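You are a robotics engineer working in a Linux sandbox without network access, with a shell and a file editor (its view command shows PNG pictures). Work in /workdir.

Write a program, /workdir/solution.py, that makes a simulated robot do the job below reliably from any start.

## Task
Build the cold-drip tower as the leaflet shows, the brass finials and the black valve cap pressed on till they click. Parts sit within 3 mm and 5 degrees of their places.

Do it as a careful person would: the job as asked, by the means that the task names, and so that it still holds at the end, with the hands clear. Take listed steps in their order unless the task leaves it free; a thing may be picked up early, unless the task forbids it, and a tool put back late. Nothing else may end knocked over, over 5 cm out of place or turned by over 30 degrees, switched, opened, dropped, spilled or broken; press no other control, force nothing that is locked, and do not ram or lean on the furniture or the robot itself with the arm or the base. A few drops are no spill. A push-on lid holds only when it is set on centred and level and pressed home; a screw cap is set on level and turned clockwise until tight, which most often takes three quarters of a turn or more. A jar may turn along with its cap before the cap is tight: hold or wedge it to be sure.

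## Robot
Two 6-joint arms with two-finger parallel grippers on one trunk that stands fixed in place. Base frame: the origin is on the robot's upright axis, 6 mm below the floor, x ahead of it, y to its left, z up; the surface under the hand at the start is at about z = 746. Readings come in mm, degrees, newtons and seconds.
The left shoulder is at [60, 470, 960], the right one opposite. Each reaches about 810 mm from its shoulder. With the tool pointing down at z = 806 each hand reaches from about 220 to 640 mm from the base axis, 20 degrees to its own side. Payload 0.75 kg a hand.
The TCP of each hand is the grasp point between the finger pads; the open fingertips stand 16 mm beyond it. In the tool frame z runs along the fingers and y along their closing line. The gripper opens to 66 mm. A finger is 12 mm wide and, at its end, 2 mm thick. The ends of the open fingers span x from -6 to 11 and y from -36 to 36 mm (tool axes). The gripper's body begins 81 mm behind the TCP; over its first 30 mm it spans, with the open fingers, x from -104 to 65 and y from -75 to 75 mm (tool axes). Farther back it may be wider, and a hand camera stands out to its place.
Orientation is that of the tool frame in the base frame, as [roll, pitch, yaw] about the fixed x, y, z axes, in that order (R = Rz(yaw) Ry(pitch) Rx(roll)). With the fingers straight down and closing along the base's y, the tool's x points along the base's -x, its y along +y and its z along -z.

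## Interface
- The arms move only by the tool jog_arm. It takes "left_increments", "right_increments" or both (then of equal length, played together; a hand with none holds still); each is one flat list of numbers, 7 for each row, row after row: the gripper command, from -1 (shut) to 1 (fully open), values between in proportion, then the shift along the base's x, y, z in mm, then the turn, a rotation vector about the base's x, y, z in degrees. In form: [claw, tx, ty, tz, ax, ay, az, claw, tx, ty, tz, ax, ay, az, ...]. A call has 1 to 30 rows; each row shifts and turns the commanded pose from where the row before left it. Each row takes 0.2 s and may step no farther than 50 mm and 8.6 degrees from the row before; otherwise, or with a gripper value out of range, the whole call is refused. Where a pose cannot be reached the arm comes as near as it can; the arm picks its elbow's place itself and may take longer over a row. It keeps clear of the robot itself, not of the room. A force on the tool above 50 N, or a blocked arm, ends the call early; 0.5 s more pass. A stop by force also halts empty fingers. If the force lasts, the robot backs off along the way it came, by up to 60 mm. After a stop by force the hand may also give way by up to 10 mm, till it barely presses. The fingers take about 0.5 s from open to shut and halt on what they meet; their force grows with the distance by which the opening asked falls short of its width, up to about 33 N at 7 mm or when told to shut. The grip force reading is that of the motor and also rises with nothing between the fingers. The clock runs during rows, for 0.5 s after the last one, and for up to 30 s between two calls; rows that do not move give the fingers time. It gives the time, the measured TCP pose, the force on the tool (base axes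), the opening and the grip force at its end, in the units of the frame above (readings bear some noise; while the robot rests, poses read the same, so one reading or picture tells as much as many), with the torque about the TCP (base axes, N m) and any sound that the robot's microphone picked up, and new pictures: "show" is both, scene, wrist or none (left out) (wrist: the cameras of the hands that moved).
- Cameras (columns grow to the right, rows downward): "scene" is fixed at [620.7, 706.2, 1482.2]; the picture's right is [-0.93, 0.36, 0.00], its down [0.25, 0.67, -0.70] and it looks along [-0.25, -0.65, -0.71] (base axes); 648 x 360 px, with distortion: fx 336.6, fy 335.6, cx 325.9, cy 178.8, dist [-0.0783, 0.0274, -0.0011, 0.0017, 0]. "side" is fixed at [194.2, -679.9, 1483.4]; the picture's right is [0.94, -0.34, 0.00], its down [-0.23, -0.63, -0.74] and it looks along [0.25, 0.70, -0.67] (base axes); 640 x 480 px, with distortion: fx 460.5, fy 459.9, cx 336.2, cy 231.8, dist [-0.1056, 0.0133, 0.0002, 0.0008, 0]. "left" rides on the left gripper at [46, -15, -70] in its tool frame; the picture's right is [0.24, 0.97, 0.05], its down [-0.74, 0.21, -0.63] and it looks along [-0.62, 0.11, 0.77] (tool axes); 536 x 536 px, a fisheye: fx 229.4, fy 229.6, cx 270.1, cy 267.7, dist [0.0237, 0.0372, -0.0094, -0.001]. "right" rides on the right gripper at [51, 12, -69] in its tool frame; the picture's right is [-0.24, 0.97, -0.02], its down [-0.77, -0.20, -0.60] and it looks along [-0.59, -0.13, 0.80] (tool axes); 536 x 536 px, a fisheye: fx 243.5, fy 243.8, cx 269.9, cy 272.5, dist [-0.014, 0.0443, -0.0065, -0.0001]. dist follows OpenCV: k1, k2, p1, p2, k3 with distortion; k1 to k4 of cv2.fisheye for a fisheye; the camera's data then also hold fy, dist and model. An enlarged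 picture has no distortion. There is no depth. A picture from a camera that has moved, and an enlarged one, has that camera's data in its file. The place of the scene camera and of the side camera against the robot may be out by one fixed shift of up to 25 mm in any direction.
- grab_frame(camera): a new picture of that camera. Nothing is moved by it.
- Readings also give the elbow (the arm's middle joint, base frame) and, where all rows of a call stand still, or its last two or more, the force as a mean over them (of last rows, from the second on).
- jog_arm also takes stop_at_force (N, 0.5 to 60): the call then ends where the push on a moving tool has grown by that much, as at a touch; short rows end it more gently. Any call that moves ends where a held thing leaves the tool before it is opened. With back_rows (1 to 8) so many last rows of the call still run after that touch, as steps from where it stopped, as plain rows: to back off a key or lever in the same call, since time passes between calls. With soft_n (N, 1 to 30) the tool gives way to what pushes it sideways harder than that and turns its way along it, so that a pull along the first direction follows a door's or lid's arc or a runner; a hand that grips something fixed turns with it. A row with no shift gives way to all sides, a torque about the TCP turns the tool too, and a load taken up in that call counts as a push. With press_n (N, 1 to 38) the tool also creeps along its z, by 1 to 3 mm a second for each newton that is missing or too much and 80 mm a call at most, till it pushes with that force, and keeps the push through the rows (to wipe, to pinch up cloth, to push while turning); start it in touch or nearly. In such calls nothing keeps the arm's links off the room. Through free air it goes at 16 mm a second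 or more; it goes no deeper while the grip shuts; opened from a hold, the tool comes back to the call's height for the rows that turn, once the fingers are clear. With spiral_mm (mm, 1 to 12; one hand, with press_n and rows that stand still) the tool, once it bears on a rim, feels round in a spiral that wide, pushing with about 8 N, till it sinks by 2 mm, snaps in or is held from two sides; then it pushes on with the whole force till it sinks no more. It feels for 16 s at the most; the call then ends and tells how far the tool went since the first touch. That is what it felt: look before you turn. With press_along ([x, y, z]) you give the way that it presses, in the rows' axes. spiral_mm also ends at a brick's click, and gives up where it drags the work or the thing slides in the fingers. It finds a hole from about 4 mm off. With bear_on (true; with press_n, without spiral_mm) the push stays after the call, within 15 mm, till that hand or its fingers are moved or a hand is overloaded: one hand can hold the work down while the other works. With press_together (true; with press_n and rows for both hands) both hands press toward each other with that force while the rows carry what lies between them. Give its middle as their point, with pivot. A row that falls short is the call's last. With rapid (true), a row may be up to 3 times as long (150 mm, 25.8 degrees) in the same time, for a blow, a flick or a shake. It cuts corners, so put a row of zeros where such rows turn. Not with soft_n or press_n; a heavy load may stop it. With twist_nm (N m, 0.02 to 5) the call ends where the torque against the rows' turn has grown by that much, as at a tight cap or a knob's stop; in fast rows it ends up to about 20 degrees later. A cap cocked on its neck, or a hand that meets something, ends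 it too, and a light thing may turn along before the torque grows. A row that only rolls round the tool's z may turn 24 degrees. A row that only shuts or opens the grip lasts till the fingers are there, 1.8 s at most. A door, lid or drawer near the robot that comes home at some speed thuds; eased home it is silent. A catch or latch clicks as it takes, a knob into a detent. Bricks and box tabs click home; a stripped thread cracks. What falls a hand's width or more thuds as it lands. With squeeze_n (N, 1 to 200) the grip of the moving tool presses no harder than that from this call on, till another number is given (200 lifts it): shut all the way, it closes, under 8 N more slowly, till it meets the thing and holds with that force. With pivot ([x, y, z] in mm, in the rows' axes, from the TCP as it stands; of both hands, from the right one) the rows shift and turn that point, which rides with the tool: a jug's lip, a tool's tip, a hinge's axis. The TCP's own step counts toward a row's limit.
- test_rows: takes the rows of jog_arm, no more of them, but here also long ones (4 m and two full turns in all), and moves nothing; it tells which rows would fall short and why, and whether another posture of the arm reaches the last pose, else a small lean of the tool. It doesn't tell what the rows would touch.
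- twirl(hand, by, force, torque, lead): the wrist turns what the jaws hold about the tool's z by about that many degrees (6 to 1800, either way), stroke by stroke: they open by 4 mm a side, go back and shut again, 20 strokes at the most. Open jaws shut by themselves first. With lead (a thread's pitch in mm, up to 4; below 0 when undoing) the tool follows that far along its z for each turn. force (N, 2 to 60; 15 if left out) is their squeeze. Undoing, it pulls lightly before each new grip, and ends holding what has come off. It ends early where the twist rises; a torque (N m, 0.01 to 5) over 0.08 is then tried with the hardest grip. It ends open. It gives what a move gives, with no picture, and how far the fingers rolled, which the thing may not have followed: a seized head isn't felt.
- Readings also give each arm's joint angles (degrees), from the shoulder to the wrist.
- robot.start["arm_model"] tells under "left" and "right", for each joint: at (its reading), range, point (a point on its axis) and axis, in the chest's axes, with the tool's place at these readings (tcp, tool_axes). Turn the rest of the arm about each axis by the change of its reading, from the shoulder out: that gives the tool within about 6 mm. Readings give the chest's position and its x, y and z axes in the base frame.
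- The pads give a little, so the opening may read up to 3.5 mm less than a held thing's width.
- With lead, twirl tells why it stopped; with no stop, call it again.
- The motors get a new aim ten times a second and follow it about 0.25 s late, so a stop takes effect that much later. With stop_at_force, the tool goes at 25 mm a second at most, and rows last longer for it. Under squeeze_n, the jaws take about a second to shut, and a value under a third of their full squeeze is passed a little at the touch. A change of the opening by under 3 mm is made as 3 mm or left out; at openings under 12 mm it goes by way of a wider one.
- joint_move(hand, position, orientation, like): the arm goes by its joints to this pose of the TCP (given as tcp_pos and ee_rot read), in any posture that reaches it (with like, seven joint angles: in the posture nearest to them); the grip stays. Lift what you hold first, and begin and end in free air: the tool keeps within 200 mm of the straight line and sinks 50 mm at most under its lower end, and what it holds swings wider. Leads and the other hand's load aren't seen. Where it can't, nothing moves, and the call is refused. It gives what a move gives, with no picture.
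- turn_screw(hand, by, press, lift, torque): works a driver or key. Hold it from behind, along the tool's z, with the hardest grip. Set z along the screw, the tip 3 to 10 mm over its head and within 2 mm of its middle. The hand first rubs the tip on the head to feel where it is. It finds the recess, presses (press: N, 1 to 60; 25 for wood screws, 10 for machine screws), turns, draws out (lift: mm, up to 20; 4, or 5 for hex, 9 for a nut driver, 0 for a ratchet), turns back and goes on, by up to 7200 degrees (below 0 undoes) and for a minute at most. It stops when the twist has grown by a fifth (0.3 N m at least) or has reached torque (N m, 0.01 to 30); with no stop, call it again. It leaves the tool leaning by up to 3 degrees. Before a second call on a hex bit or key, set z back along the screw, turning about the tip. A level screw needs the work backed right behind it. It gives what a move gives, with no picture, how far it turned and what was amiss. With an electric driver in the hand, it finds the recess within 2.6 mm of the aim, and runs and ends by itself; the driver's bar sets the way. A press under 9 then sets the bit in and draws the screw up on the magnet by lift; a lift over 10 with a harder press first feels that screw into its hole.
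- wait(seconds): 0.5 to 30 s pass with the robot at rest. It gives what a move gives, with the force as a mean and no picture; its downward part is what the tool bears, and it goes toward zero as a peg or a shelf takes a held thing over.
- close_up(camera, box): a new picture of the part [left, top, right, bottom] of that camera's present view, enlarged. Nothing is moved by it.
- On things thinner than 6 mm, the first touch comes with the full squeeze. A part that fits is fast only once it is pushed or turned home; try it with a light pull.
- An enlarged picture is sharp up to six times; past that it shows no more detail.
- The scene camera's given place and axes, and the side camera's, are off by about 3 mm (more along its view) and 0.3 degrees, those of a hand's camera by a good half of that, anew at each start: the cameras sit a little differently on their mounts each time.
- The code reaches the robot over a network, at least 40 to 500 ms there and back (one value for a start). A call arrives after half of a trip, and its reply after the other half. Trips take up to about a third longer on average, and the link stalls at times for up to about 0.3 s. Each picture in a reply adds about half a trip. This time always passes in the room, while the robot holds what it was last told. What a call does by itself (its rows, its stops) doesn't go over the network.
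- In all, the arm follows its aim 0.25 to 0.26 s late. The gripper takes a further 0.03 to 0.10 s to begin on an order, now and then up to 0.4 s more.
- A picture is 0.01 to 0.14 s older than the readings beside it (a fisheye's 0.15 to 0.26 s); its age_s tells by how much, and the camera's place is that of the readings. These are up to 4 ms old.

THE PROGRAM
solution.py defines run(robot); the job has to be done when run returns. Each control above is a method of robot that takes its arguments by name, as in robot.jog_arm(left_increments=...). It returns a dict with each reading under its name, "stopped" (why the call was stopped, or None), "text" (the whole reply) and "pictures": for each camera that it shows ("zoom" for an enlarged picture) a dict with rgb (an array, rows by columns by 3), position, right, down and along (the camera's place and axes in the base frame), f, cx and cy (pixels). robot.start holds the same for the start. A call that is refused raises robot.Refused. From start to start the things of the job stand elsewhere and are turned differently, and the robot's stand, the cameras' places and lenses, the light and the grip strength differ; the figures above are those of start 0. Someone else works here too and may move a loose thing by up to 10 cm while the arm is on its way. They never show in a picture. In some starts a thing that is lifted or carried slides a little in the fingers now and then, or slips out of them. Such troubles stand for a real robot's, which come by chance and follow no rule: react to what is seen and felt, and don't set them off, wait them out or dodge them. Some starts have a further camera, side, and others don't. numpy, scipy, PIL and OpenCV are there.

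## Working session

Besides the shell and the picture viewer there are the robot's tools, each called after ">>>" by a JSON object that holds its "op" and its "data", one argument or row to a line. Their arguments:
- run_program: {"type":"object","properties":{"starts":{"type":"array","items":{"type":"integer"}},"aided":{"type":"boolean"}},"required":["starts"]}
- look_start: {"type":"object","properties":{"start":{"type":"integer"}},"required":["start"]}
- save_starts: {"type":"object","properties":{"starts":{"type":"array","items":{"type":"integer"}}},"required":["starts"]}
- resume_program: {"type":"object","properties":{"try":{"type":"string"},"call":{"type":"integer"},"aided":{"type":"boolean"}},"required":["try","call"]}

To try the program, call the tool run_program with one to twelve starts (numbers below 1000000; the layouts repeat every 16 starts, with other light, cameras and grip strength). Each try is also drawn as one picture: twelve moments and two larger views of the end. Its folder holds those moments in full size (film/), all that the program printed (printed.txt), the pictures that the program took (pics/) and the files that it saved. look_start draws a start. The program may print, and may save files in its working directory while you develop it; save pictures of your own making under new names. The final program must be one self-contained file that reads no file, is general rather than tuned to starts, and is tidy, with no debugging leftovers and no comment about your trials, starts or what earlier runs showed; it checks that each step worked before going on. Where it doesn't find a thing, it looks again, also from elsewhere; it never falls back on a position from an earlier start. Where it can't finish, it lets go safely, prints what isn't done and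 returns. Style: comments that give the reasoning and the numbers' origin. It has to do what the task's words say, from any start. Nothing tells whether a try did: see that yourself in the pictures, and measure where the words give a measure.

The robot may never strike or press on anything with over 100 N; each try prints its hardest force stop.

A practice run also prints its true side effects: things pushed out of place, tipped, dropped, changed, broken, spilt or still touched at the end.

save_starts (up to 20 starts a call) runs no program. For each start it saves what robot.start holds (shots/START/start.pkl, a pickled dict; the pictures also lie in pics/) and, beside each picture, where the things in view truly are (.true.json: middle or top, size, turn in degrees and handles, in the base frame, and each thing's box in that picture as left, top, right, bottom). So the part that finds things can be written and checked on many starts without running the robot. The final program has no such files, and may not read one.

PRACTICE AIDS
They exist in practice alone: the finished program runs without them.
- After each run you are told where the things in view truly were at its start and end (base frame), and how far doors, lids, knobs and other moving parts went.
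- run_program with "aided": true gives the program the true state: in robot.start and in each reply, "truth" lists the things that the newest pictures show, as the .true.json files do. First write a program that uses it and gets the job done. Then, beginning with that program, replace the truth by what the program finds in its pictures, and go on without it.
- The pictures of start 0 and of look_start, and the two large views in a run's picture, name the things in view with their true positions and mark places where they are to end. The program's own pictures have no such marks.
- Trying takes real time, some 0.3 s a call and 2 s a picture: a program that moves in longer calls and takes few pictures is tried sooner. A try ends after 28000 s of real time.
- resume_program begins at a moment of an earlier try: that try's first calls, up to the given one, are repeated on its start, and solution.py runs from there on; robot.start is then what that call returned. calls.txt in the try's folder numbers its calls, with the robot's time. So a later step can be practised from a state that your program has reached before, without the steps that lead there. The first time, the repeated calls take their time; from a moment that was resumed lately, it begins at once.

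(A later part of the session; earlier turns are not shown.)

View /workdir/out/m.png

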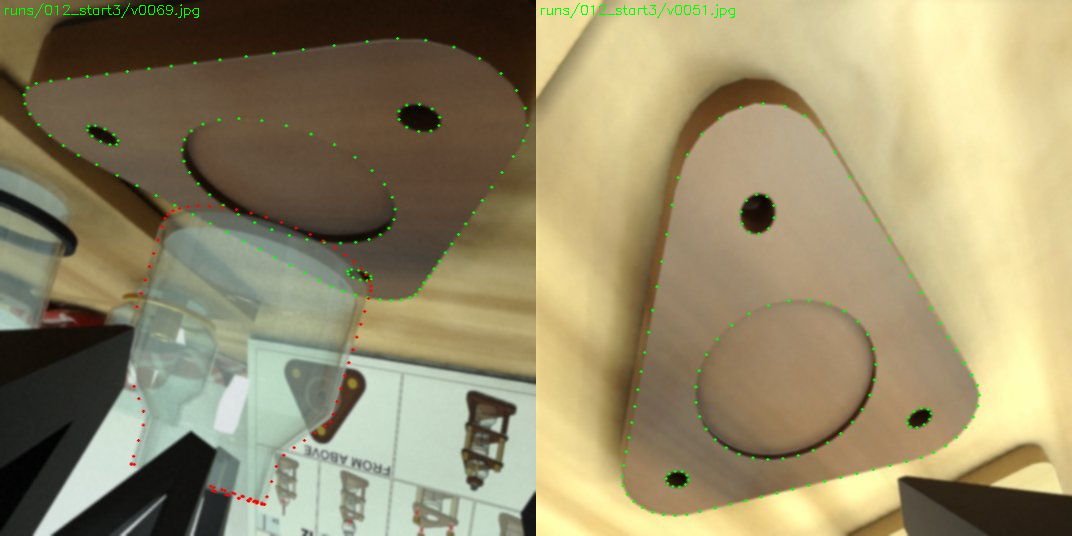

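```bash
cd /workdir && wc -l src/*.py dev/*.py && ls runs
```

```text
   184 src/a_geom.py
   246 src/b_shapes.py
   170 src/c_belief.py
   223 src/d_vision.py
   238 src/e_kit.py
   129 src/f_arm.py
   244 src/g_plan.py
   244 src/h_job.py
    28 dev/basic.py
    11 dev/build.py
    57 dev/fit0.py
    21 dev/load.py
    13 dev/mont.py
    32 dev/off.py
    55 dev/rec.py
    27 dev/replay.py
    22 dev/t1.py
    17 dev/t10.py
    14 dev/t11.py
    22 dev/t12.py
    27 dev/t13.py
    12 dev/t14.py
    15 dev/t15.py
    13 dev/t16.py
    10 dev/t17.py
    22 dev/t18.py
     9 dev/t19.py
    23 dev/t2.py
    17 dev/t20.py
    14 dev/t21.py
     7 dev/t22.py
    28 dev/t23.py
    55 dev/t24.py
    17 dev/t25.py
    55 dev/t3.py
    24 dev/t4.py
    37 dev/t5.py
    22 dev/t6.py
    30 dev/t7.py
    16 dev/t8.py
    11 dev/t9.py
    25 dev/x_collect.py
    33 dev/x_fine.py
    20 dev/x_grip.py
    29 dev/x_press.py
    25 dev/x_show.py
    19 dev/x_slow.py
    12 dev/x_slow2.py
    19 dev/x_survey.py
  2643 total
002_start0
004_start0
005_start0
005_start16
005_start32
005_start48
006_start0
007_start4
008_start14
008_start5
009_start0
009_start5
010_start0
010_start1
010_start10
010_start11
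010_start12
010_start13
010_start14
010_start15
010_start2
010_start3
010_start4
010_start5
010_start6
010_start7
010_start8
010_start9
011_start12
011_start13
011_start14
011_start15
012_start10
012_start3
012_start4
013_start28
013_start4
014_start3
014_start4
015_start4
```

```bash
cd /workdir && cat src/a_geom.py src/b_shapes.py
```

```text
from itertools import combinations, product

import cv2
import numpy as np
from scipy.spatial import cKDTree
from scipy.spatial.transform import Rotation

DEG = np.pi / 180
UP = np.array([0.0, 0.0, 1.0])


# ---------------------------------------------------------------- poses (4 x 4 matrices, mm)

def rot(vector):
    return cv2.Rodrigues(np.asarray(vector, float))[0]


def rotvec(matrix):
    return Rotation.from_matrix(matrix).as_rotvec()


def pose(position=(0, 0, 0), rotation=None):
    T = np.eye(4)
    T[:3, 3] = position
    if rotation is not None:
        T[:3, :3] = rotation
    return T


def raised(T, height):
    return pose(UP * height) @ T


def inv(T):
    return pose(-T[:3, :3].T @ T[:3, 3], T[:3, :3].T)


def apply(T, points):
    return np.asarray(points, float) @ T[:3, :3].T + T[:3, 3]


def nudge(T, twist):
    """T shifted by twist[:3] and turned by twist[3:], both in its own axes."""
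    return T @ pose(twist[:3], rot(twist[3:]))


def between(A, B):
    """The twist that nudges A onto B."""
    D = inv(A) @ B
    return np.r_[D[:3, 3], rotvec(D[:3, :3])]


def unit(v):
    v = np.asarray(v, float)
    return v / np.maximum(np.linalg.norm(v, axis=-1, keepdims=True), 1e-9)


def heading(angle):
    return np.array([np.cos(angle), np.sin(angle), 0.0])


def wrap(angle, period=2 * np.pi):
    return (angle + period / 2) % period - period / 2


def tool_rotation(azimuth, lean):
    """Fingers leaning from straight down toward the azimuth, closing level, camera beneath."""
    z = heading(azimuth) * np.sin(lean) - UP * np.cos(lean)
    y = heading(azimuth + np.pi / 2)
    return np.column_stack([np.cross(y, z), y, z])


# ---------------------------------------------------------------- kinematics

class Chain:
    """One arm's six joints; link lengths are taken from the robot's own arm model."""

    def __init__(self, start, side):
        model = start["arm_model"][side]
        points = np.array(model["point"]) + np.round(start["chest position"])
        used = [0, 1, 3, 4, 5, 6]                       # the third reading is a dummy joint
        mirror = np.sign(model["axis"][0][2])           # the left arm counts its rolls backward
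        self.signs = np.array([mirror, 1, 1, mirror, 1, mirror])
        self.limits = np.array(model["range"])[used] * DEG
        self.shoulder = points[1]
        self.upper = np.linalg.norm(points[3] - points[1])
        self.fore = np.linalg.norm(points[5] - points[3])
        self.hand = np.linalg.norm(np.array(model["tcp"]) - model["point"][5])
        self.crook = np.arctan2(60, 300)                # the upper arm's kink, from the same model

    def frames(self, q):
        """Each joint's point and axis, and the tool's pose."""
        R1 = rot([0, 0, q[0]])
        elbow = self.shoulder + R1 @ rot([0, q[1] + self.crook, 0]) @ UP * self.upper
        R3 = R1 @ rot([0, q[1] + q[2], 0])
        wrist = elbow + R3[:, 2] * self.fore
        R4 = R3 @ rot([0, 0, q[3]])
        R6 = R4 @ rot([0, q[4], 0]) @ rot([0, 0, q[5]])
        points = np.array([self.shoulder, self.shoulder, elbow, wrist, wrist, wrist])
        axes = np.array([UP, R1[:, 1], R1[:, 1], R3[:, 2], R4[:, 1], R6[:, 2]])
        return points, axes, pose(wrist + R6[:, 2] * self.hand, R6)

    def forward(self, q):
        return self.frames(q)[2]

    def jacobian(self, q):
        """The tool's twist (its own axes) for each joint's turn."""
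        points, axes, T = self.frames(q)
        return np.hstack([np.cross(axes, T[:3, 3] - points) @ T[:3, :3], axes @ T[:3, :3]]).T

    def inverse(self, T, roll=0.0):
        """Joint angles with the elbow up and the forearm nearest to this roll, or None out of reach."""
        d = T[:3, 3] - T[:3, 2] * self.hand - self.shoulder
        reach = np.linalg.norm(d)
        cosine = (reach ** 2 - self.upper ** 2 - self.fore ** 2) / (2 * self.upper * self.fore)
        if abs(cosine) >= 1:
            return None
        bend = np.arccos(cosine)
        q1 = np.arctan2(d[1], d[0])
        q2 = (np.arctan2(np.hypot(d[0], d[1]), d[2]) - self.crook
              - np.arctan2(self.fore * np.sin(bend), self.upper + self.fore * cosine))
        q3 = bend + self.crook
        W = (rot([0, 0, q1]) @ rot([0, q2 + q3, 0])).T @ T[:3, :3]
        q4 = roll + wrap(np.arctan2(W[1, 2], W[0, 2]) - roll, np.pi)
        W = rot([0, 0, -q4]) @ W
        return np.array([q1, q2, q3, q4, np.arctan2(W[0, 2], W[2, 2]), np.arctan2(W[1, 0], W[1, 1])])

    def read(self, reply, side):
        """The joint readings, whose tenths of a degree are a millimetre at the tool, refined by the pose's."""
        q = np.delete(reply[side + "_joint angles"], 2) * self.signs * DEG
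        units = np.r_[np.full(3, DEG), np.ones(3)]
        J, miss = units[:, None] * self.jacobian(q), units * between(self.forward(q), read_pose(reply, side))
        return q + np.linalg.solve(J.T @ J + np.eye(6), J.T @ miss)


def read_pose(reply, side):
    turn = Rotation.from_euler("xyz", reply[side + "_ee_rot"], degrees=True)
    return pose(reply[side + "_tcp_pos"], turn.as_matrix())


# ---------------------------------------------------------------- cameras

def camera_pose(picture):
    axes = np.column_stack([picture["right"], picture["down"], picture["along"]])
    u, _, vt = np.linalg.svd(axes)
    return pose(picture["position"], u @ vt)


class Lens:
    """Projection between a camera's own axes and its pixels (OpenCV's models)."""

    def __init__(self, picture):
        self.f = np.array([picture["f"], picture.get("fy", picture["f"])], float)
        self.centre = np.array([picture["cx"], picture["cy"]], float)
        self.model = picture.get("model")
        self.dist = np.array(picture.get("dist", np.zeros(5)), float)
        self.size = np.array(picture["rgb"].shape[1::-1])

    def project(self, points):
        points = np.asarray(points, float)
        k = self.dist
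        if self.model == "fisheye":
            r = np.maximum(np.hypot(points[..., 0], points[..., 1]), 1e-9)
            t = np.minimum(np.arctan2(r, points[..., 2]), 1.6)
            t2 = t * t
            flat = points[..., :2] * (t * (1 + t2 * (k[0] + t2 * (k[1] + t2 * (k[2] + t2 * k[3])))) / r)[..., None]
        else:
            flat = points[..., :2] / np.maximum(points[..., 2:], 1e-3)
            if self.model:
                x, y = flat[..., 0], flat[..., 1]
                r2 = np.minimum(x * x + y * y, 2.0)
                g = 1 + r2 * (k[0] + r2 * (k[1] + r2 * k[4]))
                flat = np.stack([x * g + 2 * k[2] * x * y + k[3] * (r2 + 2 * x * x),
                                 y * g + k[2] * (r2 + 2 * y * y) + 2 * k[3] * x * y], -1)
        return flat * self.f + self.centre

    def rays(self, pixels):
        pixels = np.asarray(pixels, float).reshape(-1, 1, 2)
        K = np.array([[self.f[0], 0, self.centre[0]], [0, self.f[1], self.centre[1]], [0, 0, 1]])
        undistort = cv2.fisheye.undistortPoints if self.model == "fisheye" else cv2.undistortPoints
        flat = undistort(pixels, K, self.dist).reshape(-1, 2)
        return unit(np.column_stack([flat, np.ones(len(flat))]))


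# ---------------------------------------------------------------- the parts' shapes
# All figures are millimetres of a kit of middling size, measured in enlarged pictures. A kit is
# larger or smaller as a whole; that one scale is estimated along with everything else.
# A part's origin is the middle of its underside, z up.

POST_CIRCLE = 66.0      # the three posts stand this far from the tower's axis
TRAY = 16.0             # thickness of the trays that the parts come on
RACKED = {"dark post": 4.0, "stem": 5.0}        # these come standing in holes of a tray, this far above the table
CORNERS = np.array([heading(k * 120 * DEG) for k in range(3)]) * POST_CIRCLE


def ring_points(radius, z, spacing, centre=(0, 0, 0)):
    count = int(np.clip(2 * np.pi * radius / spacing, 10, 72))
    a = (np.arange(count) + 0.5) * 2 * np.pi / count
    out = np.column_stack([np.cos(a), np.sin(a), 0 * a])
    return centre + out * radius + UP * z, np.cross(UP, out), out


class Turned:
    """A solid of revolution.

    profiles: lines of (radius, z, crisp) with the material on their left; a corner that is not
    crisp shows only where it is the outline. tubes: (inner, outer, bottom, top) of what is opaque.
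    hull: (radius, bottom, top) of what a hand can hit, but for a bore that fingers may enter.
    """

    def __init__(self, profiles, tubes, hull=None, glass=(), bore=-np.inf):
        self.profiles = [(np.array(p, float), False) for p in profiles]
        self.profiles += [(np.array(p, float), True) for p in glass]
        self.tubes, self.bore = tubes, bore
        self.hull = hull or [tube[1:] for tube in tubes]
        self.radius = max(h[0] for h in self.hull)
        self.height = max(h[2] for h in self.hull)

    def edges(self, eye, spacing):
        """Points and tangents of the lines that an eye at this place would see."""
        points, tangents = [], []
        for profile, clear in self.profiles:
            step = np.diff(profile[:, :2], axis=0)
            normals = unit(np.column_stack([step[:, 1], -step[:, 0]]))
            for (r, z, crisp), before, after in zip(profile[1:-1], normals, normals[1:]):
                p, t, out = ring_points(r, z, spacing)
                sight = np.column_stack([((eye - p) * out).sum(1), eye[2] - p[:, 2]])
                a, b = sight @ before > 0, sight @ after > 0
                keep = (a | b | clear) if crisp else (a != b)
                points.append(p[keep])
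                tangents.append(t[keep])
            for (r, z, _), (dr, dz), (nr, nz) in zip(profile, step, normals):
                cosine = (r - nz * (eye[2] - z) / max(nr, 1e-6)) / max(np.hypot(*eye[:2]), 1e-6)
                count = int(np.hypot(dr, dz) / spacing + 0.3)
                if nr < 0.1 or abs(cosine) >= 1 or not count:
                    continue
                for sign in (-1, 1):
                    out = heading(np.arctan2(eye[1], eye[0]) + sign * np.arccos(cosine))
                    along = out * dr + UP * dz
                    points.append(out * r + UP * z + np.outer((np.arange(count) + 0.5) / count, along))
                    tangents.append(np.tile(unit(along), (count, 1)))
        return np.vstack(points), np.vstack(tangents)

    def hides(self, points, eye, margin):
        """Which points' lines of sight pass through the solid, grown by the margin."""
        hidden = np.zeros(len(points), bool)
        for inner, outer, bottom, top in self.tubes:
            a, b, crosses = slab(points, eye, bottom - margin, top + margin)
            d = b - a
            t = np.clip(-(a * d).sum(1) / np.maximum((d * d).sum(1), 1e-9), 0, 1)
            near = np.linalg.norm(a + d * t[:, None], axis=1)
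            far = np.maximum(np.linalg.norm(a, axis=1), np.linalg.norm(b, axis=1))
            hidden |= crosses & (near < outer + margin) & (far > inner - margin)
        return hidden

    def distance(self, points):
        r, z = np.hypot(points[..., 0], points[..., 1]), points[..., 2]
        return np.min([outside(np.maximum(r - radius, self.bore - r), np.maximum(bottom - z, z - top))
                       for radius, bottom, top in self.hull], axis=0)


class Plate:
    """A polygon grown by a rounded border; the tower's plates have a round middle and post holes."""

    def __init__(self, corners, border, height, middle=0.0, through=False):
        self.corners, self.border, self.height = np.array(corners, float), border, height
        self.middle, self.through = middle, through
        self.radius = np.linalg.norm(corners[0]) + border
        self.sides = np.roll(self.corners, -1, 0) - self.corners
        self.normals = np.cross(unit(self.sides), UP)

    def outline(self, spacing):
        points, outs = [], []
        for corner, side, normal in zip(self.corners, self.sides, self.normals):
            count = int(2 * self.border / spacing) + 2
            for a in (np.arange(count) + 0.5) / count * 2 * np.pi / len(self.sides):
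                points.append(corner)
                outs.append(rot(-UP * a) @ normal)
            count = int(0.8 * np.linalg.norm(side) / spacing) + 2
            for t in (np.arange(count) + 0.5) / count:
                points.append(corner + side * t)
                outs.append(normal)
        return np.array(points) + np.array(outs) * self.border, np.array(outs)

    def edges(self, eye, spacing):
        p, out = self.outline(spacing)
        rims = [(p, np.cross(UP, out), out)]
        if self.middle:
            for centre, radius, fine in [((0, 0, 0), self.middle, 1)] + [(c, 5.35, 2) for c in CORNERS]:
                p, t, out = ring_points(radius, 0, spacing / fine, centre)
                rims.append((p, t, -out))
        points, tangents = [], []
        for index, (p, t, out) in enumerate(rims):
            facing = ((eye - p) * out).sum(1) > 0
            top, bottom = facing | (eye[2] > self.height), facing | (eye[2] < 0)
            points.append(p[top] + UP * self.height)
            tangents.append(t[top])
            if self.through and (index < 2 or eye[2] < 0):      # a foot on the table is lost in shadow
                points.append(p[bottom])
                tangents.append(t[bottom])
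        return np.vstack(points), np.vstack(tangents)

    def beyond_outline(self, points):
        d = points[..., None, :2] - (self.corners + self.sides / 2)[:, :2]
        across = (d * self.normals[:, :2]).sum(-1)
        along = np.abs((d * unit(self.sides)[:, :2]).sum(-1)) - np.linalg.norm(self.sides, axis=1) / 2
        return np.hypot(across, np.maximum(along, 0)).min(-1) * np.sign(across.max(-1)) - self.border

    def hides(self, points, eye, margin):
        a, b, crosses = slab(points, eye, -margin, self.height + margin)
        p = a[:, None] + (b - a)[:, None] * np.linspace(0, 1, 9)[:, None]
        solid = self.beyond_outline(p) < margin
        if self.through:
            solid &= np.linalg.norm(p, axis=-1) > self.middle - margin
        return crosses & solid.any(1)

    def distance(self, points):
        flat = self.beyond_outline(points)
        if self.through:
            flat = np.maximum(flat, self.middle - np.hypot(points[..., 0], points[..., 1]))
        return outside(flat, np.maximum(-points[..., 2], points[..., 2] - self.height))


class Fingers:
    """The outline of the open fingers that a hand's own camera sees (tool axes, measured in pictures)."""
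    radius = height = 0
    LINES = np.array([[(0, 33, 16), (8, 33, 16)], [(-1, 33.1, 14), (-14.6, 36.7, -25)],
                      [(9.6, 35.3, 14), (15.9, 47.4, -16)]])

    def edges(self, eye, spacing):
        lines = np.vstack([self.LINES, self.LINES * [1, -1, 1]])
        return np.vstack([np.linspace(a, b, 12) for a, b in lines]), np.repeat(unit(lines[:, 1] - lines[:, 0]), 12, 0)

    def hides(self, points, eye, margin):
        return np.zeros(len(points), bool)


def outside(a, b):
    """Signed distance from a corner, given those from its two faces."""
    return np.hypot(np.maximum(a, 0), np.maximum(b, 0)) + np.minimum(np.maximum(a, b), 0)


def slab(points, eye, bottom, top):
    """Where, in plan, the lines from the points to the eye enter and leave a level layer."""
    d = eye - points
    dz = np.where(np.abs(d[:, 2]) < 1e-6, 1e-6, d[:, 2])
    t = np.sort(np.column_stack([bottom - points[:, 2], top - points[:, 2]]) / dz[:, None], axis=1)
    t = np.clip(t, 0, 1)
    return (points + d * t[:, :1])[:, :2], (points + d * t[:, 1:])[:, :2], t[:, 1] > t[:, 0]


def post_top(shoulder, top):
    return [(9.5, shoulder - 0.8, 0), (8.7, shoulder, 0), (5, shoulder, 0), (5, top - 1.5, 0),
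            (3.6, top, 0), (0, top, 0)]


def knob(radius, bottom, top, rounding):
    return [(0, bottom, 0), (radius - 0.6, bottom, 0), (radius, bottom + 0.6, 0), (radius, top - rounding, 0),
            (radius - 0.3 * rounding, top - 0.3 * rounding, 0), (radius - rounding, top, 0), (0, top, 0)]


def hoop(inner, outer, bottom, top):
    return [(inner, top, 1), (inner, bottom, 1), (outer, bottom, 1), (outer, top, 1), (inner, top, 1),
            (inner, bottom, 1)]


def mouth(radius, top):
    return [(radius, top, 1), (radius - 2.5, top, 1), (radius - 2.5, top - 9, 0)]


SHAPES = {
    "tray": Plate([(138, 133, 0), (-138, 133, 0), (-138, -133, 0), (138, -133, 0)], 12, TRAY),
    "base": Plate(CORNERS, 26, 24, middle=37.25),
    "shelf": Plate(CORNERS, 17, 10, middle=28.35, through=True),
    "dark post": Turned([[(0, 0, 0), (3.6, 0, 0), (5, 1.5, 0), (5, 12, 0), (8.7, 12, 0), (9.5, 12.8, 0)]
                         + post_top(110, 135)], [(0, 9.5, 12.6, 109.4), (0, 5, 1.2, 133.8)]),
    "pale post": Turned([[(0, 0, 0), (8.7, 0, 0), (9.5, 0.8, 0)] + post_top(94, 117)],
                        [(0, 9.5, 0.6, 93.4), (0, 5, 90, 115.8)]),
    "stem": Turned([[(0, 0, 0), (3.6, 0, 0), (5, 1.5, 0), (5, 110.5, 0), (3.6, 112, 0), (0, 112, 0)]],
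                   [(0, 5, 1.2, 110.8)]),
    "finial": Turned([knob(10.5, 0, 21, 2.5)], [(0, 10.5, 0.5, 19)], [(10.5, 0, 21)]),
    "cap": Turned([knob(11.8, 0, 18, 3)], [(0, 11.8, 0.5, 15.5)], [(12, 0, 18)]),
    "sieve": Turned([[(0, 0, 0), (23.5, 0, 0), (23.5, 2, 1), (2, 2, 0), (2, 43, 0)], knob(6.5, 43, 57, 1.5)],
                    [(0, 23.5, 0, 2), (0, 2, 0, 44), (0, 6.5, 43.5, 56)]),
    "dish": Turned([[(0, 0, 0), (24, 0, 0), (24, 6, 0), (29, 6, 0), (29, 18, 1), (26.5, 18, 1), (26.5, 9, 0)]],
                   [(0, 24, 0, 7), (0, 29, 6, 8), (26.5, 29, 6, 18)]),
    "lid": Turned([[(0, 0, 0), (23.7, 0, 0), (23.7, 7, 0), (29, 7, 0), (29, 16, 0), (28, 17, 0), (5.8, 17, 1),
                    (5.8, 0, 0)]], [(5.8, 23.7, 0, 8), (5.8, 29, 7, 16.3)]),
    "carafe": Turned([], [], [(36, 0, 50), (30, 50, 58), (23, 50, 78)],
                     glass=[[(0, 0, 0), (36, 0, 0), (36, 45, 0), (23, 62, 0)] + mouth(23, 78)]),
    "cylinder": Turned([[(27.5, 19, 0), (27.5, 14, 0), (32.5, 14, 0), (32.5, 19, 0), (27.5, 19, 0), (27.5, 14, 0)]],
                       [(27.5, 32.5, 14, 19)], [(27.5, 0, 70), (32.5, 14, 19)],
                       glass=[[(0, 0, 0), (27.5, 0, 0)] + mouth(27.5, 70)], bore=25),
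    "tank": Turned([[(27.5, 14, 0), (27.5, 11, 0), (32, 11, 0), (32, 14, 0), (27.5, 14, 0), (27.5, 11, 0)],
                    [(0, 4, 0), (9, 4, 0), (9, 30, 1), (5.6, 30, 1), (5.6, 20, 0)]],
                   [(27.5, 32, 11, 14), (5.6, 9, 4, 30)], [(27, 0, 85), (38, 16, 62), (33, 11, 68)],
                   glass=[[(0, 0, 0), (27.5, 0, 0), (27.5, 11, 0)],
                          [(32, 14, 0), (38, 24, 0), (38, 56, 0), (27, 70, 0)] + mouth(27, 85)]),
}


# How the round parts look from above: where on them (radius, heights) the colour is read; that colour
# against the trays' wood, as logarithms of brightness, redness and yellowness; how strong their edges are.
LOOKS = {
    "dark post": (0, (40, 60, 80, 100), (-0.9, 0.27, 0.26), 0.48),
    "pale post": (0, (25, 45, 65, 85), (0.1, -0.05, 0.0), 0.40),
    "stem": (0, (40, 60, 80, 100), (-0.7, 0.28, 1.1), 0.45),
    "finial": (4, (10, 16), (-0.4, 0.15, 1.1), 0.42),
    "cap": (4, (8, 14), (-1.0, -0.2, -0.4), 0.55),
    "sieve": (15, (2,), (0.3, -0.21, -0.44), 0.42),
    "dish": (15, (10,), (0.5, -0.19, -0.37), 0.52),
    "lid": (18, (17,), (-0.33, 0.1, 0.0), 0.57),
    "carafe": (15, (35,), (0.19, -0.13, -0.24), 0.30),
    "cylinder": (12, (45,), (0.0, -0.11, -0.2), 0.44),
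    "tank": (18, (50,), (0.12, -0.12, -0.19), 0.34),
}

# The leaflet's steps: the part, the place of its origin on the base, the earlier steps whose parts
# guide it there, and how far above its place it meets them.
STEPS = ([("base", UP * 0, [], 0), ("carafe", UP * 20, [0], 4)]
         + [("dark post", c + UP * 12, [0], 12) for c in CORNERS]
         + [("shelf", UP * 122, [2, 3, 4], 25), ("cylinder", UP * 118, [5], 14), ("sieve", UP * 121, [6], 67),
            ("dish", UP * 182, [6], 6)]
         + [("pale post", c + UP * 132, [2 + k], 15) for k, c in enumerate(CORNERS)]
         + [("shelf", UP * 226, [9, 10, 11], 23)]
         + [("finial", c + UP * 236, [9 + k], 13) for k, c in enumerate(CORNERS)]
         + [("tank", UP * 225, [12], 11), ("stem", UP * 229, [16], 26), ("lid", UP * 303, [17], 38),
            ("cap", UP * 331, [17], 10)])
```

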